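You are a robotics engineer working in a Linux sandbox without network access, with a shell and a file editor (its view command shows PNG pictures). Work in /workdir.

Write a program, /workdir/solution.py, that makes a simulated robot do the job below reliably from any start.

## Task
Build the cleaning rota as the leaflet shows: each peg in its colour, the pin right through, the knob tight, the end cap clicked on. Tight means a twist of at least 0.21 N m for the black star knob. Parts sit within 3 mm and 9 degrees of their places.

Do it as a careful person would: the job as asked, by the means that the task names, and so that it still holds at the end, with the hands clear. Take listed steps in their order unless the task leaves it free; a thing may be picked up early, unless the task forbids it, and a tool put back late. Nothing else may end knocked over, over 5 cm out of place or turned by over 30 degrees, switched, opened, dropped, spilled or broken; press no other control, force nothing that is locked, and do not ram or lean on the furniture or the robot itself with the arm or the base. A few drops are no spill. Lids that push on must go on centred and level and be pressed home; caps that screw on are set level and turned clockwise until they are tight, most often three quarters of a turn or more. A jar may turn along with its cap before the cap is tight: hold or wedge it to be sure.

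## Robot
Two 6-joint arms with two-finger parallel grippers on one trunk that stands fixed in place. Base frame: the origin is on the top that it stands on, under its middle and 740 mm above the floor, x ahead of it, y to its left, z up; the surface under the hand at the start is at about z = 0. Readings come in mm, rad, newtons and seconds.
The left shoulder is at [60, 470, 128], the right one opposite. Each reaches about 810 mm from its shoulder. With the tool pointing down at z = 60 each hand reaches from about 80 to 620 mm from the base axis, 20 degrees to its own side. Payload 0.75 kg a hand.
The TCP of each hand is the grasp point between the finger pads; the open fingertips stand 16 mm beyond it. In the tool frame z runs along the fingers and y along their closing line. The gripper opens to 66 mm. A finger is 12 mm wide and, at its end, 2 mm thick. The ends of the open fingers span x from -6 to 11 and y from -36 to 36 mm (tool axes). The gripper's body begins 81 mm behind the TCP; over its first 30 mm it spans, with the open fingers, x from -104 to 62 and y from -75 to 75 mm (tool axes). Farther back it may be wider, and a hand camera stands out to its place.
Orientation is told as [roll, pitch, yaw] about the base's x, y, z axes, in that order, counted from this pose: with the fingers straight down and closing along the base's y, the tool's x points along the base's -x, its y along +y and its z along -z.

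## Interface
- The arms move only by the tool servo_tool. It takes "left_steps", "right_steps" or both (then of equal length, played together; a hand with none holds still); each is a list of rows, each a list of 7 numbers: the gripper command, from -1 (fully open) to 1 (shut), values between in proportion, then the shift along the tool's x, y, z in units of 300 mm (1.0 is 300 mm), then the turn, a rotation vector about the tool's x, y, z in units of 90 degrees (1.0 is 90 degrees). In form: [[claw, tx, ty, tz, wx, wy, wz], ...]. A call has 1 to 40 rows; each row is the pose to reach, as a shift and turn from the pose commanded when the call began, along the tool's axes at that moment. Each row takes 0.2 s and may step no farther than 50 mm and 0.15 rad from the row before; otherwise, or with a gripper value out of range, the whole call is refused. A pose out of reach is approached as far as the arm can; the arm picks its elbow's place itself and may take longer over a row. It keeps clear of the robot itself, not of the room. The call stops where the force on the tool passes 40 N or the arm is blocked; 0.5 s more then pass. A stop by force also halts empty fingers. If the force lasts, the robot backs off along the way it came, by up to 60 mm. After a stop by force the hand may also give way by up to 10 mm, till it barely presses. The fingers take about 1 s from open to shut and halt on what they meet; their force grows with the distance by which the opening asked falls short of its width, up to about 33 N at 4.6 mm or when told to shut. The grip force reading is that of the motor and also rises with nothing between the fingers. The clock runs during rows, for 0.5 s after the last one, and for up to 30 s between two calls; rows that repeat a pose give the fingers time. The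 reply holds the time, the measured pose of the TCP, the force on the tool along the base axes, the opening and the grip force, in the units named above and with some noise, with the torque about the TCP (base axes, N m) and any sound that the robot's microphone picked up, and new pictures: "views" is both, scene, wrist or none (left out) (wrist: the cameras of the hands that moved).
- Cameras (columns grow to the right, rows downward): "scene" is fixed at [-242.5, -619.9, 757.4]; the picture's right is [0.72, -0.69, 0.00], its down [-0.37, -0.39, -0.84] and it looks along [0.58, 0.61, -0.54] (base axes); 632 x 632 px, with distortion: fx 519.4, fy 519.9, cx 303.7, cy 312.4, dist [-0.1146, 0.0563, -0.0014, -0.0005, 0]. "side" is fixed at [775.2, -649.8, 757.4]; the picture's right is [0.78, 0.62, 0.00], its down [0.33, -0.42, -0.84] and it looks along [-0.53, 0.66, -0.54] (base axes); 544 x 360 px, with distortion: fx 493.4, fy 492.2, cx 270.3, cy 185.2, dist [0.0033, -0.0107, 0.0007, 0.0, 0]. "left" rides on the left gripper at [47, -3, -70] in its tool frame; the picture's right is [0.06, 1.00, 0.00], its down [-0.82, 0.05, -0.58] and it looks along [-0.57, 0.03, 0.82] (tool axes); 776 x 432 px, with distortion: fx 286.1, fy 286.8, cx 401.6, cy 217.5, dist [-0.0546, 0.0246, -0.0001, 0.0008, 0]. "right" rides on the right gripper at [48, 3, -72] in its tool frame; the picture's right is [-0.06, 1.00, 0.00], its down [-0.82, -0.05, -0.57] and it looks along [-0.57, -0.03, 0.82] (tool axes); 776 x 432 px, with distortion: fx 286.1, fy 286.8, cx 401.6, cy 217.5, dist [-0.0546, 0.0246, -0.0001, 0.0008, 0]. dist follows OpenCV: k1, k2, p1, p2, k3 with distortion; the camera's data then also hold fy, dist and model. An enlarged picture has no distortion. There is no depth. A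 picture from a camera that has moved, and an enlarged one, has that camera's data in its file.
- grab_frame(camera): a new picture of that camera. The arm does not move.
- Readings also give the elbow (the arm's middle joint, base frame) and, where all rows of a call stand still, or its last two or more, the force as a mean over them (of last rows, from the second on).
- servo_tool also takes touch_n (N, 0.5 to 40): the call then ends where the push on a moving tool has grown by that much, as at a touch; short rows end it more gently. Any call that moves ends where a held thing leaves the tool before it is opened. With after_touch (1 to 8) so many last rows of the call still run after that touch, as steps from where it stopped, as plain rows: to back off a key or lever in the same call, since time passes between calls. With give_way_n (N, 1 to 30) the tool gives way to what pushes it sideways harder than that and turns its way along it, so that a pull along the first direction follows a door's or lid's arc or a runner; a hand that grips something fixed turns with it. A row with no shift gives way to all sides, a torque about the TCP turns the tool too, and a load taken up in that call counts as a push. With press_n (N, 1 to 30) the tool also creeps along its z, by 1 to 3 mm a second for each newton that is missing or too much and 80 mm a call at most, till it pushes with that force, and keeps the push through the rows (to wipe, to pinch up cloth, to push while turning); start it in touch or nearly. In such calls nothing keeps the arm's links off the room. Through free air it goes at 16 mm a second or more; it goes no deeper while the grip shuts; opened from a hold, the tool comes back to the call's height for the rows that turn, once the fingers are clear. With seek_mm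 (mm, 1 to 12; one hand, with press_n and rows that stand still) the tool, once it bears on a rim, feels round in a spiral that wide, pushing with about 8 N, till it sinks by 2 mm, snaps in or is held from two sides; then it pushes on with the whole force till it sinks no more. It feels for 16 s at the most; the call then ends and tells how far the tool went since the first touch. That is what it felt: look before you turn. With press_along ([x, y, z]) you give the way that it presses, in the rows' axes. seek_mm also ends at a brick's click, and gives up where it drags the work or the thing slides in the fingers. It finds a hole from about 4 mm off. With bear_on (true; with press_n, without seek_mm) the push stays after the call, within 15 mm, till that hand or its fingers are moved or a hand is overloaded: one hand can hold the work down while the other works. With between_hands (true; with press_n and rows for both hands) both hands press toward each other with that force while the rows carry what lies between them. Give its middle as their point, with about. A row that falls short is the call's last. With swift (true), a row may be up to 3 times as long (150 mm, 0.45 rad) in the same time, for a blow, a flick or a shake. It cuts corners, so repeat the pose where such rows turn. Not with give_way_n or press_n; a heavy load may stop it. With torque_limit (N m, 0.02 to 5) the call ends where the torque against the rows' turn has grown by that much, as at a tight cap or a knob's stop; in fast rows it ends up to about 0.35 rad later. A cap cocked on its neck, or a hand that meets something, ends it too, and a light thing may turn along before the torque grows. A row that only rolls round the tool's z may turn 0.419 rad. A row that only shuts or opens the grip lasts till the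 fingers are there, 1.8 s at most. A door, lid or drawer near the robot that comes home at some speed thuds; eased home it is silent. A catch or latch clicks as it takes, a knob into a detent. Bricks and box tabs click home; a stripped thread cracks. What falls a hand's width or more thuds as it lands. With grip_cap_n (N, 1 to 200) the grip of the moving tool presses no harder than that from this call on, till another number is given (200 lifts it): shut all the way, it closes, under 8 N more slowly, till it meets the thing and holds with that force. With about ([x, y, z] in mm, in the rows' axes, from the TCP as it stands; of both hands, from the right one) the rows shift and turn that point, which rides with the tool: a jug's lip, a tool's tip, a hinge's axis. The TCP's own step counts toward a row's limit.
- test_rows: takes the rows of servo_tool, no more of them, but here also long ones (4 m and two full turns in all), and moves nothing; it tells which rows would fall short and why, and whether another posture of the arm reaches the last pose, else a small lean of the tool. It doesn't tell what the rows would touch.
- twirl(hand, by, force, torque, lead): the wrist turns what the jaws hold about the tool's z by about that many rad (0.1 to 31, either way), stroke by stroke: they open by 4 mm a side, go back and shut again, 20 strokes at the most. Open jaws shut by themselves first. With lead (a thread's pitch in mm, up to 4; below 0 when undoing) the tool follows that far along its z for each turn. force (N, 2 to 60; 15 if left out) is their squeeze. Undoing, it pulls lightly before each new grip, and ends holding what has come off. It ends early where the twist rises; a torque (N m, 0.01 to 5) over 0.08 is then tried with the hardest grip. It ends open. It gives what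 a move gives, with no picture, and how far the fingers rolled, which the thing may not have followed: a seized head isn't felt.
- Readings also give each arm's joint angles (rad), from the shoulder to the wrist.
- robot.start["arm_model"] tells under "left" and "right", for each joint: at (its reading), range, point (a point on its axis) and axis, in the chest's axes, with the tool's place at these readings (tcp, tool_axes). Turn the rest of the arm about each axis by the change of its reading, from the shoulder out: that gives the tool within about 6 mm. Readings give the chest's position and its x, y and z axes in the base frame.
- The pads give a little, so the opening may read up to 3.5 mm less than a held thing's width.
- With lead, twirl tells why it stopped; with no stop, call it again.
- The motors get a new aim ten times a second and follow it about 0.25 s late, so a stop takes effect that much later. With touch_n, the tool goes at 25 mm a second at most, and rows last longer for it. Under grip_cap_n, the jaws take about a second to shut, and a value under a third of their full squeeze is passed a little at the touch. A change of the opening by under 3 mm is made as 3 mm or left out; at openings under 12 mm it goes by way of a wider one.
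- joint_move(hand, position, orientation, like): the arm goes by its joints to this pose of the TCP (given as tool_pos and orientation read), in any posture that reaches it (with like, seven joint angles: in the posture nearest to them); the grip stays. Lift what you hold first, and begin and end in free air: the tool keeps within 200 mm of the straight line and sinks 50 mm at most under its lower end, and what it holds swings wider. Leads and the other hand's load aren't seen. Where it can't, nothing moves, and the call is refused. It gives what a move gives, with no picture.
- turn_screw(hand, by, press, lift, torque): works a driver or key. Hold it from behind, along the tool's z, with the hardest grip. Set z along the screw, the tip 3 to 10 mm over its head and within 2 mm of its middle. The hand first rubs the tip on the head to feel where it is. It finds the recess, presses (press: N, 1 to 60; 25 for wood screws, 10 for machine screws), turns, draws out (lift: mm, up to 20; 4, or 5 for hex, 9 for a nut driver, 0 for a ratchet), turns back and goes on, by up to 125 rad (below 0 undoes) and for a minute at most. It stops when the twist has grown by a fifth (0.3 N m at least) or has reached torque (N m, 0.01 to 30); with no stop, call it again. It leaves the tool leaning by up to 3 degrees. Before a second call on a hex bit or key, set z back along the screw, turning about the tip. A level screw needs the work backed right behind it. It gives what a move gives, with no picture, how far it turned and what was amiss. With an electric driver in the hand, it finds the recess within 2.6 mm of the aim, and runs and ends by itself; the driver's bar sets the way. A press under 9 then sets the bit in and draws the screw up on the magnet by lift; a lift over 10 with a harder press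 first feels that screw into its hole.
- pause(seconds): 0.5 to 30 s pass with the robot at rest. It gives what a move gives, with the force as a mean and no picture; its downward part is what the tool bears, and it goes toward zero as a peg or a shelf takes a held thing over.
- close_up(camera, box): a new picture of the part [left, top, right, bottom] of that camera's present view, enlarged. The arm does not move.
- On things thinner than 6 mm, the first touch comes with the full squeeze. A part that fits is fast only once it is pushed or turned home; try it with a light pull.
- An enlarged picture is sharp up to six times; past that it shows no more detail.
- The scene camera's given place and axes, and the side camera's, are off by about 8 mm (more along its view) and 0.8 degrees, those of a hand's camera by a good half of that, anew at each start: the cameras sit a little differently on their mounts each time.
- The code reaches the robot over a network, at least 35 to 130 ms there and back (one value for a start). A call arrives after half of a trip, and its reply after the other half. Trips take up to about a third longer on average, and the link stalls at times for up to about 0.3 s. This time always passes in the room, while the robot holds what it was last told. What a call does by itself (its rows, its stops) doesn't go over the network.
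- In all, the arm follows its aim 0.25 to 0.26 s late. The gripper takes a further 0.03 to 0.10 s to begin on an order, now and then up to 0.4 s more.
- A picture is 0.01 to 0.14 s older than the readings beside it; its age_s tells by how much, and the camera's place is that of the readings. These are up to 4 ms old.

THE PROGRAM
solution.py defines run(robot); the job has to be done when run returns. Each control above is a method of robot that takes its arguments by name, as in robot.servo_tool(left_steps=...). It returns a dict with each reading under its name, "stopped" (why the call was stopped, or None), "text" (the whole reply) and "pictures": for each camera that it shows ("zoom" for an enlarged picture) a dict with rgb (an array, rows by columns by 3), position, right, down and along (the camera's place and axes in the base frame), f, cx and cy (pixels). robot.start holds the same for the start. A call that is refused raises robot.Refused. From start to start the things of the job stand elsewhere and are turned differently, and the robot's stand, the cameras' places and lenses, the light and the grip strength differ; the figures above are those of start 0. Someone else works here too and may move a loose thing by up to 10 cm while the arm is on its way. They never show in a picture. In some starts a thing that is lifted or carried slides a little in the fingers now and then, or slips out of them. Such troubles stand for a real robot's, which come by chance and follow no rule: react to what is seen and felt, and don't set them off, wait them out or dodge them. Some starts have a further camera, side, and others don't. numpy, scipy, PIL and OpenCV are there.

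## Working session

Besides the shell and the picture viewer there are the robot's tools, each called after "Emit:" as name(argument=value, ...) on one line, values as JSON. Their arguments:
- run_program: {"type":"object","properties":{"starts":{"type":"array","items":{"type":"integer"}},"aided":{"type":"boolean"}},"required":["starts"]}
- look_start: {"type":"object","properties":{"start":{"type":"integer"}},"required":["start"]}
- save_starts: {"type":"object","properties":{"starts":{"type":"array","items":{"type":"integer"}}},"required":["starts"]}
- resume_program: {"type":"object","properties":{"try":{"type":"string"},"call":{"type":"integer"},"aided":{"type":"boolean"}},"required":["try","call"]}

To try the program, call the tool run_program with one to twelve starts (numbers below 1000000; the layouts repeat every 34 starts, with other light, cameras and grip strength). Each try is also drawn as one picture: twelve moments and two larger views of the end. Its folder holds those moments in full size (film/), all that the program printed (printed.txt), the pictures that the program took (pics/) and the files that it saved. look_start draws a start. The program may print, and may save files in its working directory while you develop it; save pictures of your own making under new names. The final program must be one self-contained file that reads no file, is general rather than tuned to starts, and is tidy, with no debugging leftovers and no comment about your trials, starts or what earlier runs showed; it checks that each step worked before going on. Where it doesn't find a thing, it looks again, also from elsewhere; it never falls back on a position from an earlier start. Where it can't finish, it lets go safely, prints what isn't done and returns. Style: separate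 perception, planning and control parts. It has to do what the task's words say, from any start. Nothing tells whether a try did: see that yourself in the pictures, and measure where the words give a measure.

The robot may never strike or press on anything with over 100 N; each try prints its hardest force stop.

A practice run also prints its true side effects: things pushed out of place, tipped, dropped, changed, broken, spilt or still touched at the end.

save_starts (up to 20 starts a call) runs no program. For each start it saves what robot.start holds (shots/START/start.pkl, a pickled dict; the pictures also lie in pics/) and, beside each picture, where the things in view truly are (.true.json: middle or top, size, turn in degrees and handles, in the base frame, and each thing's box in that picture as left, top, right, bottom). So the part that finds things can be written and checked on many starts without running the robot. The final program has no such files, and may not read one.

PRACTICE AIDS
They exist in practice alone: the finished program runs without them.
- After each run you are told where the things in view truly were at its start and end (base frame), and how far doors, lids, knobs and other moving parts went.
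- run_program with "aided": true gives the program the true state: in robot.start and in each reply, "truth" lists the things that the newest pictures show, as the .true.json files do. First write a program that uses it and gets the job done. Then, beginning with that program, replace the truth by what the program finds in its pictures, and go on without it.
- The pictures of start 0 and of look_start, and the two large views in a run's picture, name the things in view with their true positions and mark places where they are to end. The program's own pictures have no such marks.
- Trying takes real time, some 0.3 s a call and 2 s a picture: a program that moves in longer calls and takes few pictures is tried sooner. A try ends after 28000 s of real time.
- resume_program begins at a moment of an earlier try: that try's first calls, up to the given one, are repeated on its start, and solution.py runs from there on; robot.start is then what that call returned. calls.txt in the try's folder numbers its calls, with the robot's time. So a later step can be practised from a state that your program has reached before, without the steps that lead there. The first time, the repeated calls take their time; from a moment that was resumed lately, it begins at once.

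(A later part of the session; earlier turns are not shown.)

```bash
cd /workdir && cat src/60_plan.py src/25_kit.py; cat dev/xlib.py
```

```text
# ======================================================================================
# Planning
# ======================================================================================

@functools.cache
def gripper_balls():
    """Balls that cover the shut gripper: x, y, z, radius, and the side that they open to."""
    balls = [(-55, 0, -112, 24, 0), (-84, 0, -108, 26, 0), (47, 0, -76, 19, 0), (33, 0, -92, 18, 0)]
    balls += [(x, y, -88, 17, 0) for x in (-21, -4, 12) for y in np.linspace(-66, 66, 9)]
    for piece, spacing in zip(finger_pieces(0), [3, 6, 9, 10, 10, 10] * 2):
        balls += [(*point, (spacing - 3) / 3, np.sign(point[1])) for point in Solid(piece).skin(spacing)]
    return np.array(balls)


class Body:
    """An arm with its fingers at some opening, and what it holds, among obstacles."""

    def __init__(self, hand, opening, obstacles, load=None):
        self.hand, self.obstacles, balls = hand, obstacles, gripper_balls()
        self.centres = balls[:, :3] + np.outer(balls[:, 4], [0, opening / 2, 0])
        self.radii = balls[:, 3]
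        if load is not None:
            skin = apply(load.place, load.shape.skin)
            self.centres, self.radii = np.vstack([self.centres, skin]), np.r_[self.radii, np.zeros(len(skin))]

    def reaches(self, angles):
        chain = self.hand.chain
        return (((angles > chain.low + 0.08) & (angles < chain.high - 0.08)).all(-1)
                & (abs(angles[..., 3]) < 2.0) & (angles[..., 4] > 0.3) & (chain.stretch(angles) < 0.99))

    def gap(self, angles, limit=20.0):
        """For each set of joint angles, the least gap to any obstacle, and the least to the table."""
        chain = self.hand.chain
        elbow, wrist, _, _ = chain.skeleton(angles + self.hand.offset)
        tool = self.hand.tool(angles)
        links = [np.linspace(*ends, 6, axis=1) for ends in (((chain.shoulder + elbow) / 2, elbow), (elbow, wrist),
                                                            (wrist, tool[:, :3, 3] - 135 * tool[:, :3, 2]))]
        centres = np.hstack([self.centres @ tool[:, :3, :3].transpose(0, 2, 1) + tool[:, None, :3, 3], *links])
        radii = np.r_[self.radii, np.full(18, 40)]
        gaps = [(clearance(self.obstacles, centres[:, some], limit + radii[some].max()) - radii[some]).min(1)
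                for some in (radii < 5, radii >= 5)]
        return np.minimum(*gaps), (centres[..., 2] - radii).min(1)

    def strain(self, angles):
        """How awkward each posture is."""
        return (0.1 * (angles[..., 3] / 1.2) ** 2 + 0.1 * (angles[..., 5] / 2.2) ** 4 + 0.03 / angles[..., 4] ** 2
                + 0.3 * ((self.hand.chain.stretch(angles) - 0.9).clip(0) / 0.07) ** 2)

    def rate(self, tools, rise, floor=0.0):
        """The cost of working at each pose and coming to it from above; infinite where that fails."""
        costs, angles = np.full(tools.shape[:-2], np.inf), self.hand.solve(tools)
        raised = self.hand.solve(shifted(tools, rise * UP))
        lean = angle_of(-tools[..., 2, 2])
        slant = angle_of(tools[..., 2, :3] @ unit(self.hand.mount[:3, 3] - PAD))
        able = self.reaches(angles) & self.reaches(raised) & (abs(raised - angles) < 1).all(-1) & (lean < 1.1)
        lowest = (tools[able][:, 2, :3] @ self.centres.T + tools[able][:, 2, 3:] - self.radii).min(1)
        able[able] = lowest > floor + 0.2
        if able.any():
            gap = self.gap(angles[able], 12.0)[0]
            costs[able] = (self.strain(angles[able]) + 0.5 * lean[able] ** 2 + 2 * (slant[able] - 0.7).clip(0) ** 2
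                           + np.where(gap > 0.3, 3 / (1 + gap.clip(0)) ** 1.5, np.inf))
        return costs

    def ladder(self, angles):
        """Postures that lead from this one upward, and then inward to a tucked one."""
        chain, rungs = self.hand.chain, [angles]
        tool = chain.forward(angles)
        inward = unit((chain.shoulder - tool[:3, 3]) * [1, 1, 0]) * (chain.stretch(angles) > 0.6)
        for rise, retreat in ((25, 0), (60, 0), (100, 25), (160, 70)):
            rung = chain.solve(shifted(tool, rise * UP + retreat * inward))
            if self.reaches(rung) and abs(rung - rungs[-1]).max() < 1:
                rungs.append(rung)
        return rungs + [np.r_[angles[0], -0.25, 1.8, 0, 1.6, angles[5]]]

    def route(self, start, goal):
        """The cheapest joint waypoints from one posture to another, or None if all are blocked."""
        def cost(a, b, pace):
            far = length(np.subtract(*self.hand.chain.forward([a, b])[:, :3, 3])) + 60 * length(b - a)
            gap = np.minimum(*self.gap(np.linspace(a, b, int(far / pace) + 3)[1:], 30.0))
            return far * (1 + 0.03 * ((30 - gap).clip(0) ** 2).mean()) + 1e6 * (gap.min() < pace - 16)

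        if not np.isfinite(goal).all():
            return None
        ups, downs = self.ladder(start), self.ladder(goal)
        climbs = [np.cumsum([0] + [cost(a, b, 14) for a, b in zip(rungs, rungs[1:])]) for rungs in (ups, downs)]
        best, route = 1e6, None
        for i, j in sorted(np.ndindex(len(ups), len(downs)), key=sum):
            total = climbs[0][i] + climbs[1][j]
            if total < best and (total := total + cost(ups[i], downs[j], 20)) < best:
                best, route = total, ups[1:i + 1] + downs[j::-1]
        return route


PITCHES = [0] + [sign * angle for angle in (15, 28, 37, 45, 53, 70, 87, 105, 120, 130, 137, 143) for sign in (1, -1)]
FINGER_ROOM = 9.0


@dataclasses.dataclass
class Transfer:
    """One arm takes a part with a grip and brings it to a rest, or else to its place on the board."""
    hand: HandModel
    grip: np.ndarray
    opening: float
    rest: np.ndarray
    cost: float


def grips_of(part, step, backs):
    """Poses of the tool in the part's frame, and by how much each is drawn back from the full depth.
    Those in a column differ only by the part's symmetry."""
    pitch, back = np.array([(np.radians(angle), back) for angle in PITCHES for back in backs
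                            if abs(angle) <= part.pitch]).T
    spots = part.hold + np.outer(5 * (abs(np.cos(pitch)) + abs(np.sin(pitch))), UP)
    turns = rot(2, np.radians(part.yaws or np.arange(0, 360, step)))[:, None] @ TOOL_DOWN @ rot(1, pitch)
    grips = pose(spots - turns @ PAD - back[:, None] * turns[..., 2], turns)
    return (grips.reshape(1, -1, 4, 4), np.tile(back, len(grips))) if part.yaws else (grips, back)


def levelled(part, place):
    """The same place of a round part, spun so that its x axis is level."""
    if part.yaws or abs(place[2, 2]) > 0.98:
        return place
    across = unit(np.cross(UP, place[:3, 2]))
    return pose(place[:3, 3], np.c_[across, np.cross(place[:3, 2], across), place[:3, 2]])


def free_spots(radius, hands, obstacles):
    """Roomy spots on the table: one near each arm, and some that both can reach."""
    spots = np.mgrid[40:480:15, -200:620:15, 12:13].reshape(3, -1).T.astype(float)
    room = clearance(obstacles, spots, 90.0)
    far = [abs(length((spots - hand.chain.shoulder)[:, :2]) - 380) for hand in hands]
    chosen = []
    for reach in (*far, *[np.max(far, 0)] * 4):
        merit = room - 0.5 * (reach - 120).clip(0) - 1e3 * (room < radius + 5)
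        for spot in chosen:
            merit -= 1e3 * (length(spots - spot) < 70)
        if merit.max() > -200:
            chosen.append(spots[merit.argmax()] * [1, 1, 0])
    return chosen


def rests(part, hands, obstacles):
    """Free places on the table where a part can be put down to be taken anew."""
    postures = [posture for tilt, posture in zip(part.tilts, part.postures) if tilt == 0 or 80 < tilt <= part.pitch - 45]
    return [pose(spot, rot(2, yaw)) @ posture
            for spot in free_spots(part.shape.radius, hands, obstacles) for posture in postures
            for yaw in np.radians(np.arange(0, 360, 360 if posture[2, 2] > 0.9 and not part.yaws else 30))]


def rests_as_held(load, hands, obstacles):
    """Places on the table where a load can be let go from a hand that points straight down."""
    posture = pose(rotation=TOOL_DOWN) @ load.place
    lowest = min(apply(posture, load.shape.corners)[:, 2].min(), -FINGER_END[2] - 1)
    return [pose(spot - lowest * UP) @ posture for spot in free_spots(load.shape.radius, hands, obstacles)]


def cheapest_transfer(part, goal, hands, obstacles, room, step, backs):
    """The first move of the cheapest way to bring a part to its goal, by way of two rests at most."""
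    grips, back = grips_of(part, step, backs)
    bodies = [Body(hand, part.width + room, obstacles) for hand in hands]

    def rate(place, rise=45, floor=0.0, every=round(15 / step)):
        return np.array([body.rate(levelled(part, place) @ grips[::every], rise, floor) for body in bodies]) + 0.2 * back

    taking = rate(part.place, floor=min(apply(part.place, part.shape.corners)[:, 2].min(), 1.5), every=1)
    taking += 0.2 * part.setbacks * np.random.default_rng(part.setbacks).random(taking.shape)
    fitting = rate(shifted(goal, part.drop * UP), part.entry - part.drop + 25).min(1)
    if part.is_peg or part.shape is PIN:
        # Seen from straight behind, the head hides how the stem points.
        slant = angle_of(grips[0, :, 2, :3] @ unit(hands[0].mount[:3, 3] - PAD))
        fitting += 0.5 * np.exp(-(slant / 0.22) ** 2)
    ways = [(fitting, None)]
    if (taking.min(1) + fitting).min() > 1.3:
        places = rests(part, hands, obstacles)
        resting = np.array([rate(place).min(1) for place in places]).reshape(-1, *fitting.shape)
        onward = 1 + (resting + fitting).min((1, 2))
        further = 1 + ((resting[:, None] + resting).min((2, 3)) + onward).min(1, initial=np.inf)
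        ways += [(cost + rest, place) for cost, rest, place in zip(resting, np.minimum(onward, further), places)]
    costs = np.array([taking + cost[:, None] for cost, _ in ways])
    way, hand, *grip = np.unravel_index(costs.argmin(), costs.shape)
    return Transfer(hands[hand], inverse(part.place) @ levelled(part, part.place) @ grips[tuple(grip)],
                    part.width + room, ways[way][1], costs.min())


def plan_transfer(part, goal, hands, obstacles):
    """Tries roomy, deep grips first, and tight or shallow ones only for a part that is hard to get at."""
    transfer = cheapest_transfer(part, goal, hands, obstacles, FINGER_ROOM, 15, [0])
    if transfer.cost > 5:
        cramped = cheapest_transfer(part, goal, hands, obstacles, 6.0, 7.5, [0, 1.5, 3])
        transfer = cramped if cramped.cost + 0.5 < transfer.cost else transfer
    return transfer if np.isfinite(transfer.cost) else None


def handiest(part, held, places, hand, obstacles, drop, rise):
    """Of some places for a held part, and their equals by its symmetry, the one that suits the arm best."""
    spins = pose(rotation=rot(2, np.radians(np.arange(0, 360, 360 if part.yaws else 7.5))))
    places = (np.reshape(places, (-1, 1, 4, 4)) @ spins).reshape(-1, 4, 4)
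    body = Body(hand, part.width + FINGER_ROOM, obstacles)
    costs = body.rate(shifted(places, (drop + 2) * UP) @ inverse(held), rise - drop)
    return places[costs.argmin()] if np.isfinite(costs).any() else None


def above(hand, spot, roll):
    """The posture with the tool pointing straight down at a spot, and its last joint at an angle."""
    return np.r_[hand.solve(pose(spot, TOOL_DOWN))[:5], roll]


# Postures from which the hands' cameras cover the table with much overlap: bearing from the shoulder,
# distance, lean outward, lean sideways and roll of the tool (degrees and mm).
STATIONS = {
    "left": [(30, 250, 0, 0, 70), (45, 200, -15, 0, 0), (25, 360, 5, 0, 0), (15, 380, 15, 15, -70),
             (0, 300, -10, -15, 0), (-15, 390, 15, 0, 0), (-20, 240, 0, 0, -80), (-50, 200, -20, 0, 0),
             (-40, 400, 0, -15, 80), (-45, 500, 25, 0, 0), (-55, 340, -10, 15, 0), (-60, 470, 15, 0, 0),
             (-65, 430, 0, 0, -70), (-85, 300, -15, 0, 0), (-80, 420, 0, 0, 70)],
    "right": [(20, 380, 15, 0, 0), (30, 260, 0, 0, 70), (45, 220, -15, 0, 0), (42, 480, 25, 0, 0),
              (45, 400, 0, 15, -70), (55, 360, -10, -15, 0), (65, 430, 0, 0, 70), (80, 300, -15, 0, 0),
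              (81, 400, 0, 0, -70)]}
PARKED = np.array([0, -0.3, 1.75, 0, 1.7, 0])
ROLL_REACH = 3.5 * LOBE
GIVE_UP = 5
ROUNDS = 16
ROUNDS = 4  # DEV


def station(chain, bearing, distance, *turns):
    bearing, lean, sideways, roll = np.radians([bearing, *turns])
    return chain.solve(pose(chain.shoulder * [1, 1, 0] + rot(2, bearing) @ [distance, 0, 255],
                            rot(2, bearing) @ rot(1, -lean) @ rot(0, sideways) @ rot(2, roll) @ TOOL_DOWN))


SEATS = {"rack": RACK_HOLES, "stand": [8 * UP], "block": [5.5 * UP]}
TIGHT = 0.21            # N m
THREAD = 0.2            # mm that the knob sinks per rad
LOBE = np.pi / 4        # from one grip on the star knob to the next


@dataclasses.dataclass(eq=False)
class Part(Thing):
    name: str
    shape: Shape
    tilts: tuple = (0,)                 # attitudes that it may be found in, in degrees from upright
    holder: str = None                  # the holder that is made for it
    goal: tuple = (0, 0, 0)             # its built place, on the board
    entry: float = 0.0                  # how far above that place it begins to engage
    drop: float = 0.0                   # how far above that place it is let go
    guides: tuple = ("board",)          # what takes it, and what else it passes through
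    width: float = 0.0                  # between the fingers
    hold: tuple = (0, 0, 0)             # the lowest point that the fingertips reach
    pitch: int = 30                     # by how many degrees the fingers may point off its axis
    yaws: tuple = ()                    # the closing directions that suit it, unless it is round
    play: tuple = (0.7, 0.7, 1.5, 1.5, 1.5, 1.5)    # how it may shift and turn (degrees) once it is built
    match: float = 0.25                 # the least score of a fit that shows it in its built place
    place: np.ndarray = None
    handled: bool = False               # it has been picked up
    built: bool = False                 # it sits on the board
    done: bool = False                  # and is fastened, if it has to be
    setbacks: int = 0
    refuted: tuple = ()                 # spots where a closer look did not show it

    @property
    def postures(self):
        return [self.shape.resting(tilt) for tilt in self.tilts]

    @property
    def is_peg(self):
        return self.holder == "rack"

    @property
    def host(self):
        return self.guides[0]

    @property
    def captive(self):
        """Whether it goes in too deep to be jolted out again."""
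        return self.entry > 20

    def doubts(self, spot):
        return sum(length(spot - refuted) < 12 for refuted in self.refuted)


def make_parts():
    """The parts in the leaflet's order."""
    pegs = [Part(paint + " peg", PEGS[paint], (0, 90, 180), "rack", ring + 22 * UP, entry=16, drop=0.8,
                 guides=("disc",), width=21, hold=21 * UP, pitch=180) for paint, ring in zip(COLOURS, RINGS)]
    return [
        Part("spacer", SPACER, goal=18 * UP, entry=92, drop=14, width=32, hold=1.2 * UP, match=0.15),
        Part("disc", DISC, goal=26 * UP, entry=84, drop=1, width=29, hold=14 * UP, pitch=15,
             yaws=tuple(np.arange(22.5, 360, 45)), play=(0.8, 0.8, 0.7, 0.2, 0.2, 2.5), match=0.4),
        Part("pointer", POINTER, goal=54 * UP, entry=56, drop=0.3, width=22, hold=(0, -16, 1.2), yaws=(90, -90),
             play=(0.6, 0.6, 1, 3.5, 1.5, 3.5)),
        Part("pin", PIN, (84.5, 180, 38, 60), "block", LOCK + 19 * UP, entry=43, drop=6,
             guides=("board", "disc", "pointer"), width=16, hold=44.5 * UP, pitch=137),
        *pegs,
        Part("collar", COLLAR, (0, 90), goal=62 * UP, entry=48, drop=4, width=19, hold=4 * UP, pitch=137),
        Part("knob", KNOB, (0, 90), goal=82 * UP, entry=28, drop=8, width=29, hold=2.5 * UP, pitch=60,
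             play=(0.5, 0.5, 3, 1, 1, 0)),
        Part("cap", CAP, (0, 90, 180), goal=101.5 * UP, entry=8.5, drop=1.5, width=16, hold=2 * UP, pitch=143),
        Part("plate", PLATE, (0, 90), "stand", SLOT, entry=SLOT_DEPTH, drop=1,
             width=6, hold=27 * UP, pitch=45, yaws=(0, 180))]

def truth(name):
    for t in LOG.log[-1][2].get('truth', []):
        if name in t['name']: return '%s %d %d %d y%d t%d' % (name, *t['centre'], t['yaw'], t['tilt'])
    return name + ' -'
def extra(r): return ' / '.join(l for l in r['text'].split('\n') if not l.startswith(('left_', 'right_', 'chest', 't:', 'left joints')))[:400]
def force(arm): return np.array(arm.reply[arm.side + '_ft_force'])
def begin(robot):
    b = Builder(robot); RESUME(b); return b, b.arm
_PREV = {}
def kicked(but='purple'):
    o = []
    for t in LOG.log[-1][2].get('truth', []):
        n = t['name'].split()[0]
        if 'room' in t['name'] and n != but:
            v = np.r_[t['centre'], t['yaw'], t['tilt']]
            if n in _PREV and 39 < _PREV[n][2] < 44 and _PREV[n][4] < 10:
                d = v - _PREV[n]; d[3] = (d[3] + 180) % 360 - 180
                if abs(d[:3]).max() > 3 or abs(d[3]) > 3: o.append('%s%s' % (n[:3], '!' if abs(d[:3]).max() > 8 else '%d' % d[3]))
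            _PREV[n] = v
    return o
def seated(): return sum(39 < v[2] < 44 and v[4] < 10 for v in _PREV.values())
def watch(*a):
    if k := kicked(): TRACE('KICK', *a, k, truth('disc'), truth('purple'))
    if seated() < 2: raise Setback('gone')
def jmove(arm, aim):
    tool = arm.chain.forward(aim)
    like = np.zeros(7); like[Chain.JOINTS] = aim * arm.chain.sign
    r = arm.robot.joint_move(hand=arm.side, position=tool[:3, 3].tolist(), orientation=Rotation.from_matrix(tool[:3, :3] @ TOOL_DOWN).as_euler('xyz').tolist(), like=like.tolist())
    arm.note(r)
    if r['stopped']: TRACE('STOP', r['stopped'])
    arm.aim, arm.slack = aim, np.clip(arm.slack + (aim - arm.aim) / arm.band(aim), -1, 1)
def jslide(arm, shift, point):
    band, jacobian = arm.band(arm.angles), arm.chain.jacobian(arm.angles, point)
    per_mm, order = np.linalg.inv(jacobian)[:, :3], np.zeros(3)
    for _ in range(60):
        pull = arm.slack * band + per_mm @ order
        moved = pull - np.clip(pull, -band, band)
        order += 0.7 * (arm.hand.as_read(shift) - jacobian[:3] @ moved)
    jmove(arm, arm.chain.solve(shifted(arm.chain.forward(arm.aim), order)))
def f2(v): return '[' + ' '.join('%.2f' % x for x in v) + ']'
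```

```bash
cd /workdir && cat src/50_scene.py src/20_parts.py
```

```text
class Scene:
    """What is known of the things on the table."""

    def __init__(self, parts, shoulders):
        self.board, self.parts = Part("board", BOARD, play=(1.5, 1.5, 0.7, 0.1, 0.1, 1), match=0.48), parts
        self.named = {thing.name: thing for thing in [self.board, *parts]}
        self.holders = [Part("rack", RACK), Part("stand", STAND), Part("block", BLOCK)]
        self.trunk = [Thing(Shape([lathed([(48, 0), (48, 70)]), lathed([(32, 0), (32, 900)])]))]
        self.trunk += [Thing(Shape([lathed([(108, 0), (108, 25)], None, at)])) for at in shoulders]
        self.clutter = []
        self.forget()

    def forget(self):
        """Drops what was known of everything but the board and what is built on it."""
        self.fixed, self.bare, self.tidy = self.trunk[:], np.zeros(Votes.SIZE[:2]), np.ones(Votes.SIZE[:2])
        for thing in self.holders + self.parts:
            if not thing.built:
                thing.place = None

    def things(self, *left_out):
        return [thing for thing in [self.board, *self.holders, *self.parts, *self.fixed]
                if thing.place is not None and thing not in left_out]

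    def obstacles(self, *left_out):
        return self.things(*left_out) + self.clutter

    def goal(self, part, host="board"):
        """The built place of a part, reckoned from the board or from another part."""
        return self.named[host].place @ pose(np.subtract(part.goal, self.named[host].goal))

    def lane(self, part, height):
        """The pose that a part has to have at some height above its built place."""
        if part.shape is PIN:
            return self.pin_lane(part, height)
        # A pointer that is let go snug against the post does not droop.
        snug = 1.4 * unit(LOCK) * (part.shape is POINTER and height < 3)
        return self.goal(part, part.host) @ pose(height * UP + snug)

    def pin_lane(self, pin, height):
        """The pin leans with a drooping pointer, which would otherwise clamp it, and on its way
        down it draws the holes of the pointer, the disc and the socket into line."""
        socket, disc, pointer = (inverse(self.board.place) @ self.named[name].place @ pose(LOCK + 4 * UP)
                                 for name in pin.guides)
        bearing = np.interp(height, [8, 14, 23, 30], [heading(hole[:3, 3]) for hole in (socket, disc, disc, pointer)])
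        lean, z = np.clip(pointer[2, 1] - 0.12, 0, 0.045), pin.goal[2] + height
        radius = length(pointer[:2, 3]) + lean * (z - pointer[2, 3])
        return self.board.place @ pose(rot(2, bearing) @ [radius, 0, z], rot(0, lean))

    def is_home(self, part, place):
        """Whether a part at this place sits in or on what takes it."""
        off = inverse(self.goal(part, part.host)) @ place
        *aside, above = apply(off, part.shape.middle) - part.shape.middle
        return (np.hypot(*aside) < 3 + 4 * part.captive and -3 < above < 3 + part.drop * part.captive
                and off[2, 2] > 0.95 and (not part.yaws or abs(off[0, 0]) > 0.95))

    def move(self, thing, place):
        for part in self.parts:
            if part.built and thing.name in ("board", part.host):
                part.place = place @ inverse(thing.place) @ part.place
        thing.place = place

    def track(self, thing, views, least=None, screens=(), close_up=None):
        """Corrects the place of a thing from new views, unless it is hidden in them.
        Returns False if they show that it is not there."""
        screens = [*screens, *neighbours(thing, self.things(thing))]
        if thing.built or thing is self.board:
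            spread, frame, wider = np.array(thing.play), thing.place, 3
        else:
            turn = 3 if thing.yaws or abs(thing.place[2, 2]) < 0.9 else 0
            spread, frame, wider = np.array([2, 2, 0.2, 0, 0, turn]), None, [3, 3, 1, 0, 0, 3]
        near, far = (Fit(thing.shape, thing.place, views, spread * scale, frame, screens).search().refine()
                     for scale in (1, wider))
        fit = far if far.score > near.score + 0.08 and far.seen > 0.5 * near.seen else near
        TRACE("  track", thing.name, "FAR" * (fit is far), fit, fit.twist * fit.spread * [1, 1, 1, 57, 57, 57])  # DEV
        if fit.seen > 0.05 and fit.score > (least or thing.match):
            self.move(thing, (fit.refine(close_up) if close_up else fit).place)
            if close_up: TRACE("   zoom", fit, fit.twist * fit.spread * [1, 1, 1, 57, 57, 57])  # DEV
            return True
        return fit.seen < 0.1

    def confirm(self, part, views):
        """Whether the views show a part in its built place."""
        return self.track(part, views) and self.is_home(part, part.place)

    def review(self, views):
        """Follows the built parts, and takes back those that have not stayed in their places. Returns these."""
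        astray = [part for part in self.parts
                  if part.built and not self.confirm(part, views) and not (part.captive and part.done)]
        for part in astray:
            part.built = part.done = False
        return astray

    def grounds(self, part, others):
        """Maps of the height of what a part may rest on, each with how likely that is."""
        table, tops = self.bare.copy(), np.full_like(self.bare, np.nan)
        for thing in others:
            if thing.shape in (BOARD, DISC, RACK):
                corners = apply(thing.place, thing.shape.solids[0].corners)
                tops[Votes.footprint([corners])] = corners[:, 2].max()
        table[tops > 0] = np.nan
        return [(table, 1.0), (tops, 0.7)] if part in self.parts else [(table, 1.0)]

    def seats(self, part):
        """The places that holders and the board have for a part."""
        seats = [holder.place @ pose(seat) for holder in self.holders
                 if holder.place is not None and holder.name == part.holder for seat in SEATS[holder.name]]
        return seats + [self.goal(part)] if part.handled else seats

    def sightings(self, part, votes, others):
        """Fits of the part at its likeliest places."""
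        top, guesses, fits = part.shape.solids[-1], [], []
        for (ground, odds), posture in itertools.product(self.grounds(part, others), part.postures):
            vacant = [guess for guess in votes.guesses(part.shape, posture, ground)
                      if is_vacant(Thing(part.shape, guess[1]), others)]
            guesses += [(odds * merit * 0.85 ** rank, odds, place) for rank, (merit, place) in enumerate(vacant)]
        guesses.sort(key=lambda guess: -guess[0])
        guesses = [guess[1:] for guess in guesses[:8] if guess[0] > 0.45 * guesses[0][0]]
        guesses += [(1.25, place) for place in self.seats(part)
                    if not part.is_peg or votes.read(votes.share(top.paint), apply(place, top.corners.mean(0))) > 0.1]
        if part.place is not None:
            guesses.append((1.0, part.place))
        for odds, place in guesses:
            fit = Fit(part.shape, place, votes.views, [2.5, 2.5, 0.4, 0, 0, 250 / part.shape.radius],
                      screens=neighbours(Thing(part.shape, place), others)).search(200).refine()
            middle = apply(fit.place, part.shape.middle)
            if 0.3 < place[2, 2] < 0.95 and clearance(set(others) - set(self.fixed), apply(place, top.corners)).min() > 6:
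                odds /= 2       # it would lean on nothing
            fit.score *= odds * min(votes.read(self.tidy, middle) / 0.85, 1) * 0.6 ** part.doubts(middle)
            fits.append(fit)
        return fits

    def find(self, parts, votes, least):
        """Gives each place to the part that matches it best."""
        fits = [(part, fit) for part in parts for fit in self.sightings(part, votes, self.things())]
        self.fits = fits  # DEV
        for part, fit in sorted(fits, key=lambda pair: -pair[1].score):
            home = part.handled and self.is_home(part, fit.place)
            if part.place is None and fit.score > least and (home or is_vacant(fit, self.things())):
                part.place, part.built = fit.place, home
                part.score = fit.score  # DEV

    def find_board(self, votes):
        fits = [fit for fit in self.sightings(self.board, votes, self.fixed) if fit.score > 0.3]
        if not fits:
            raise Setback("the board is not to be seen")
        # Only the socket tells the quarter turns of the sheet apart, until the disc hides it.
        places = max(fits, key=lambda fit: fit.score).place @ pose(rotation=rot(2, np.arange(4) * np.pi / 2))
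        if self.named["disc"].handled:
            merits = places[:, :3, 0] @ self.board.place[:3, 0]
        else:
            merits = [sum(votes.read(votes.share("red"), spot) for spot in apply(place, circle(6, 24, LOCK)))
                      for place in places]
        self.move(self.board, places[np.argmax(merits)])

    def take_stock(self, votes):
        """Finds all that is not built yet, and whatever else stands on the table."""
        rack, stand, block = self.holders
        loose = [part for part in self.parts if not part.built]
        self.forget()
        self.find([rack] + [part for part in loose if part.shape is DISC], votes, 0.3)
        self.map_leaflets(votes)
        stand.shape = STAND_WITH_PLATE
        self.find([stand], votes, 0.25)
        stand.shape = STAND
        self.find([block], votes, 0.3)
        self.bare[ndimage.binary_dilation(self.covered(votes, 36), iterations=2)] = np.nan
        self.tidy = ndimage.uniform_filter(1.0 * ((votes.share("table")[..., 0] > 0.15) | self.footprints(6)), 25)
        self.find([part for part in loose if part.shape is not DISC], votes, 0.2)
        self.map_clutter(votes)
        plate = self.named["plate"]
        if plate in loose and plate.place is not None and plate.place[0, 1] < 0:
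            plate.place = plate.place @ pose(rotation=rot(2, np.pi))

    def footprints(self, margin):
        covered = Votes.footprint([apply(thing.place, thing.shape.corners) for thing in self.things()])
        return ndimage.binary_dilation(covered, np.ones((3, 3)), int(margin / Votes.CELL[0]))

    def covered(self, votes, width):
        """Where unknown things of at least this width hide the table."""
        cells = int(width / Votes.CELL[0])
        return ndimage.binary_opening((votes.heights() > 0) & ~self.footprints(6), np.ones((cells, cells)))

    def map_leaflets(self, votes):
        """Whatever covers the table broadly up to its far edge is taken as a sheet leaning away."""
        broad = self.covered(votes, 51)
        spots = votes.spots(0)
        far = spots[:, 0, 0] < 660
        behind = np.cumprod(broad[far][::-1], 0)[::-1]
        patches, count = ndimage.label(behind * ~behind[spots[far, 0, 0] < 430].any(0))
        for patch in range(1, count + 1):
            foot = rim_of(spots[far][patches == patch], 2)
            self.fixed.append(Thing(Shape([Solid(np.vstack([foot, foot + [173, 0, 300]]))])))
        self.bare[Votes.footprint([thing.shape.corners for thing in self.fixed])] = np.nan

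    def map_clutter(self, votes):
        heights, spots = votes.heights(), votes.spots(0)
        patches = ndimage.label(ndimage.binary_opening((heights > 6) & ~self.footprints(6), np.ones((3, 3))))[0]
        strange = np.isin(patches, patches[~self.footprints(21)]) & (patches > 0) & (spots[..., 0] > 0)
        tiles = (patches * 1e4 + spots[..., :2] // 120 @ [100, 1])[strange]
        self.clutter = [Thing(Shape([prism(rim_of(spots[strange][tiles == tile], 2),
                                           np.percentile(heights[strange][tiles == tile], 80))]))
                        for tile in np.unique(tiles)]


def rim_of(spots, margin):
    """A coarse convex outline round some spots on the table."""
    grown = (spots[:, None] + oblong(-margin, margin, -margin, margin, 0)).reshape(-1, 3)
    rim = cv2.approxPolyDP(cv2.convexHull(grown[:, :2].astype(np.float32)), 1.5, True)[:, 0]
    return np.c_[rim, np.zeros(len(rim))]


def is_vacant(thing, others):
    return clearance(others, apply(thing.place, thing.shape.solids[-1].corners.mean(0)), 5.0) > 2.5


def neighbours(thing, others):
    return [other for other in others
            if length(other.middle - thing.middle) < other.shape.radius + thing.shape.radius + 85]


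def track_load(load, view, close_up=None):
    """Corrects where a held thing sits in the tool's frame. Returns False if it has clearly slid."""
    def fit(spread):
        return Fit(load.shape, view.tool @ load.place, [view], spread, view.tool @ pose(PAD), lenient=True)

    steady = fit([0.7, 0.3, 0.6, 0.5, 1.2, 0.5]).refine()
    slid = fit([3, 0.3, 3, 0.5, 8, 4 if load.shape is DISC else 0.5]).search().refine()
    best = slid if slid.score > steady.score + 0.1 + 0.005 * slid.twist @ slid.twist else steady
    TRACE("  held", steady, steady.twist * steady.spread * [1, 1, 1, 57, 57, 57], "SLID" if best is slid else "or", slid, slid.twist * slid.spread * [1, 1, 1, 57, 57, 57])  # DEV
    if close_up: TRACE("   zoom", copy.copy(best).refine(close_up), (copy.copy(best).refine(close_up).twist - best.twist) * best.spread * [1, 1, 1, 57, 57, 57])  # DEV
    load.place = inverse(view.tool) @ (best.refine(close_up) if close_up else best).place
    return best is steady

# ======================================================================================
# The kit: shapes in their built attitude, with the origin at the foot of the axis
# ======================================================================================

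class Solid:
    """A convex piece of a shape. Only painted pieces are looked for in pictures."""

    def __init__(self, corners, paint=None):
        self.hull, self.paint = ConvexHull(corners), paint
        self.corners = self.hull.points[self.hull.vertices]
        self.planes = np.unique(self.hull.equations.round(5), axis=0).T.astype(np.float32)

    def beyond(self, points):
        return points @ self.planes[:3] + self.planes[3]

    def hides(self, eye, points, margin):
        """Whether the piece, grown by the margin, lies between the eye and each point."""
        here, there = self.beyond(points) - margin, self.beyond(eye) - margin
        crossing = here / (here - there + 1e-9)
        return (np.where(here >= there, crossing, 0).max(1, initial=0)
                < np.where(here < there, crossing, 1).min(1, initial=1))

    def skin(self, spacing):
        """Points all over the surface."""
        points = []
        for face in self.hull.points[self.hull.simplices]:
            a, b, c = np.roll(face, 1 - length(face - np.roll(face, -1, 0)).argmin(), 0)
            side = np.linspace(b, c, int(2 * length(c - b) / spacing) + 2)
            points.append(np.linspace(side, a, int(2 * length(side - a).max() / spacing) + 2).reshape(-1, 3))
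        points = np.vstack([self.corners] + points)
        return points[np.unique(points // spacing, axis=0, return_index=True)[1]]


class Shape:
    """Convex pieces, and marks on them: anticlockwise loops, each with the paint inside it."""

    def __init__(self, solids, marks=(), spacing=3.0):
        self.solids, self.marks, self.spacing = solids, list(marks), spacing
        self.corners = np.vstack([solid.corners for solid in solids])
        self.middle = (self.corners.min(0) + self.corners.max(0)) / 2
        self.radius = length(self.corners - self.middle).max()
        self.height = self.corners[:, 2].max()

    def skin(self):
        return np.vstack([solid.skin(self.spacing) for solid in self.solids])

    def rims(self, place, project, spacing):
        """Points, directions and paints along the marks and round the painted pieces as seen."""
        loops = [(apply(place, loop), paint) for loop, paint in self.marks]
        for solid in self.solids:
            if solid.paint:
                corners = apply(place, solid.corners)
                rim = cv2.convexHull(project(corners).astype(np.float32), None, True, False)
                loops.append((corners[rim[:, 0]], solid.paint))
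        found = []
        for loop, paint in loops:
            sides = np.diff(loop, axis=0, append=loop[:1])
            run = np.r_[0, np.cumsum(length(sides))]
            count = int(min(max(run[-1] / spacing, 8), 120))
            share, side = np.modf(np.interp((np.arange(count) + 0.5) / count * run[-1], run, range(len(run))))
            side = side.astype(int)
            found.append((loop[side] + share[:, None] * sides[side], sides[side], [PAINTS.index(paint)] * count))
        return map(np.concatenate, zip(*found))

    def resting(self, tilt):
        """The pose in which the shape rests on level ground, tilted by so many degrees."""
        rotation = rot(0, np.radians(tilt))
        return pose(-(rotation @ self.middle) * [1, 1, 0] - (self.corners @ rotation[2]).min() * UP, rotation)

    def hides(self, place, eye, points, margin):
        """Whether the shape, at this place, lies between the eye and each point."""
        middle = apply(place, self.middle) - eye
        hidden = middle @ middle - (unit(points - eye) @ middle) ** 2 < (self.radius + 2) ** 2
        if hidden.any():
            eye, points = ((spot - place[:3, 3]) @ place[:3, :3] for spot in (eye, points[hidden]))
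            hidden[hidden] = np.any([solid.hides(eye, points, margin) for solid in self.solids], 0)
        return hidden


class Thing:
    def __init__(self, shape, place=np.eye(4)):
        self.shape, self.place = shape, place

    @property
    def middle(self):
        return apply(self.place, self.shape.middle)


def clearance(things, points, limit=60.0):
    """How far each point stays from the nearest of the things, up to a limit; negative inside."""
    flat = points.reshape(-1, 3)
    gaps, low, high = np.full(len(flat), limit), flat.min(0, initial=1e9), flat.max(0, initial=-1e9)
    for thing in things:
        corners = apply(thing.place, thing.shape.corners)
        first, last = corners.min(0) - limit, corners.max(0) + limit
        if (first < high).all() and (last > low).all():
            near = np.flatnonzero(flat[:, 2] < last[2])
            for axis in (1, 0):
                near = near[abs(flat[near, axis] - (first + last)[axis] / 2) < (last - first)[axis] / 2]
            local = apply(inverse(thing.place), flat[near]).astype(np.float32)
            gaps[near] = np.min([gaps[near]] + [solid.beyond(local).max(1) for solid in thing.shape.solids], 0)
    return gaps.reshape(points.shape[:-1])


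def circle(radius, z, at=(0, 0)):
    angles = np.linspace(0, 2 * np.pi, 8 * int(2.5 + radius / 8), endpoint=False)
    return rot(2, angles) @ [radius, 0, 0] + [at[0], at[1], z]


def oblong(x0, x1, y0, y1, z):
    return np.array([[x0, y0, z], [x1, y0, z], [x1, y1, z], [x0, y1, z]], float)


def lathed(profile, paint=None, at=(0, 0)):
    return Solid(np.vstack([circle(radius, z, at) for radius, z in profile]), paint)


def prism(foot, height, paint=None):
    return Solid(np.vstack([foot, foot + height * UP]), paint)


COLOURS = ["red", "orange", "yellow", "green", "blue", "purple", "black", "white"]
BOARD_TOP, DISC_TOP, POST_TOP, RACK_TOP, BLOCK_TOP = 18.0, 12.0, 110.0, 22.0, 30.0
LOCK = np.array([0.0, -33.0, 0.0])
SLOT = np.array([0.0, 123.0, BOARD_TOP])
SLOT_DEPTH = 10.0
RINGS = rot(2, np.radians(67.5 - 45 * np.arange(8))) @ [58.0, 0.0, 0.0]
RACK_HOLES = np.array([(x, y, 6.0) for x in (-69, -23, 23, 69) for y in (-24, 24)])
ARROW = np.array([[11, 13, 0], [-11, 13, 0], [-11, -40, 0], [0, -62, 0], [11, -40, 0]], float)

BOARD = Shape(
    [prism(oblong(-115, 115, -115, 135, 0), BOARD_TOP), lathed([(4, 18), (4, 108), (3, POST_TOP)]),
     lathed([(8.5, 18), (8.5, 25)], "red", LOCK), prism(oblong(-55, 55, -7.2, 7.2, 0) + SLOT, SLOT_DEPTH)],
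    [(oblong(-110, 110, -110, 110, BOARD_TOP), "cream")]
    + [(oblong(75, 106, -0.6, 0.6, BOARD_TOP) @ turn, "ink") for turn in rot(2, np.arange(8) * np.pi / 4)])
DISC = Shape(
    [lathed([(78, 0), (78, DISC_TOP)], "wood"), lathed([(15, DISC_TOP), (15, 28)])],
    [(circle(16, DISC_TOP, at), paint) for at, paint in zip(RINGS, COLOURS)]
    + [(circle(8, DISC_TOP, LOCK), "red"), (circle(4.8, 28), "ink")])
SPACER = Shape([lathed([(16, 0), (16, 8)])], [(circle(16, 8), "white"), (circle(16, 0), None), (circle(5.65, 8), None)])
POINTER = Shape([prism(ARROW, 8, "red")], [(circle(4.9, 8), None), (circle(4.9, 8, LOCK), None)])
PIN = Shape([lathed([(3.2, 0), (4, 1), (4, 43)], "steel"), lathed([(7.85, 57), (5.9, 59)], "steel"),
             lathed([(7.85, 43), (7.85, 57)], "steel")], [(circle(5.9, 59), None)])
COLLAR = Shape([lathed([(9.5, 0), (9.5, 20)], "black")], [(circle(5.65, 20), None)])
KNOB = Shape([lathed([(9, 0), (9, 5.5)]), lathed([(14.6, 5.5), (14.6, 15)], "black")], [(circle(4.2, 15), "ink")])
CAP = Shape([lathed([(8, 0), (8, 11.4), (5.6, 15.3)], "blue")], [(circle(4.2, 0)[::-1], "ink")])
PLATE = Shape([prism(oblong(-50, 50, -3, 3, 0), 45, "teal")])
PEGS = {paint: Shape([lathed([(4.5, 0), (5.5, 1), (5.5, 16)], "wood"),
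                      lathed([(10.5, 16), (10.5, 37), (9, 39)], paint)], [(circle(9, 39), None)])
        for paint in COLOURS}
RACK = Shape([prism(oblong(-90, 90, -45, 45, 0), RACK_TOP, "wood")])
STAND = Shape([prism(oblong(-58, 58, -18, 18, 0), 8, "wood"), prism(oblong(-58, 58, -7.5, 7.5, 8), 10)])
STAND_WITH_PLATE = Shape(STAND.solids + [prism(oblong(-50, 50, -3, 3, 8), 45, "teal")])
BLOCK = Shape([prism(oblong(-20, 20, -20, 20, 0), BLOCK_TOP, "wood")], [(circle(4.6, BLOCK_TOP), "ink")])

# Sections of a finger, in tool axes: z, lowest and highest x, inner and outer y past half the opening.
FINGER = np.array([[16, -3, 7, 0.5, 2.5], [0, -8, 11.5, 0.5, 8], [-25, -18, 17.5, 2.5, 19],
                   [-36, -23, 20, 3.5, 25], [-45, -28, 28, 4, 29], [-58, -28, 28, 5, 29],
                   [-74, -21, 20, 5, 29]])

PAD = np.array([2.0, 0.0, 11.0])            # between the pads, where small things are held
FINGER_TIP = np.array([2.0, 0.0, 16.0])     # between the middles of the fingers' ends
FINGER_END = np.array([0.0, 0.0, 16.0])     # on the axis of the last joint, level with the fingers' ends


def finger_pieces(opening):
    sections = np.array([[[(x, side * (y + opening / 2), z) for x in (x0, x1) for y in (y0, y1)]
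                          for z, x0, x1, y0, y1 in FINGER] for side in (-1, 1)])
    return np.concatenate([sections[:, 1:], sections[:, :-1]], 2).reshape(-1, 8, 3)
```

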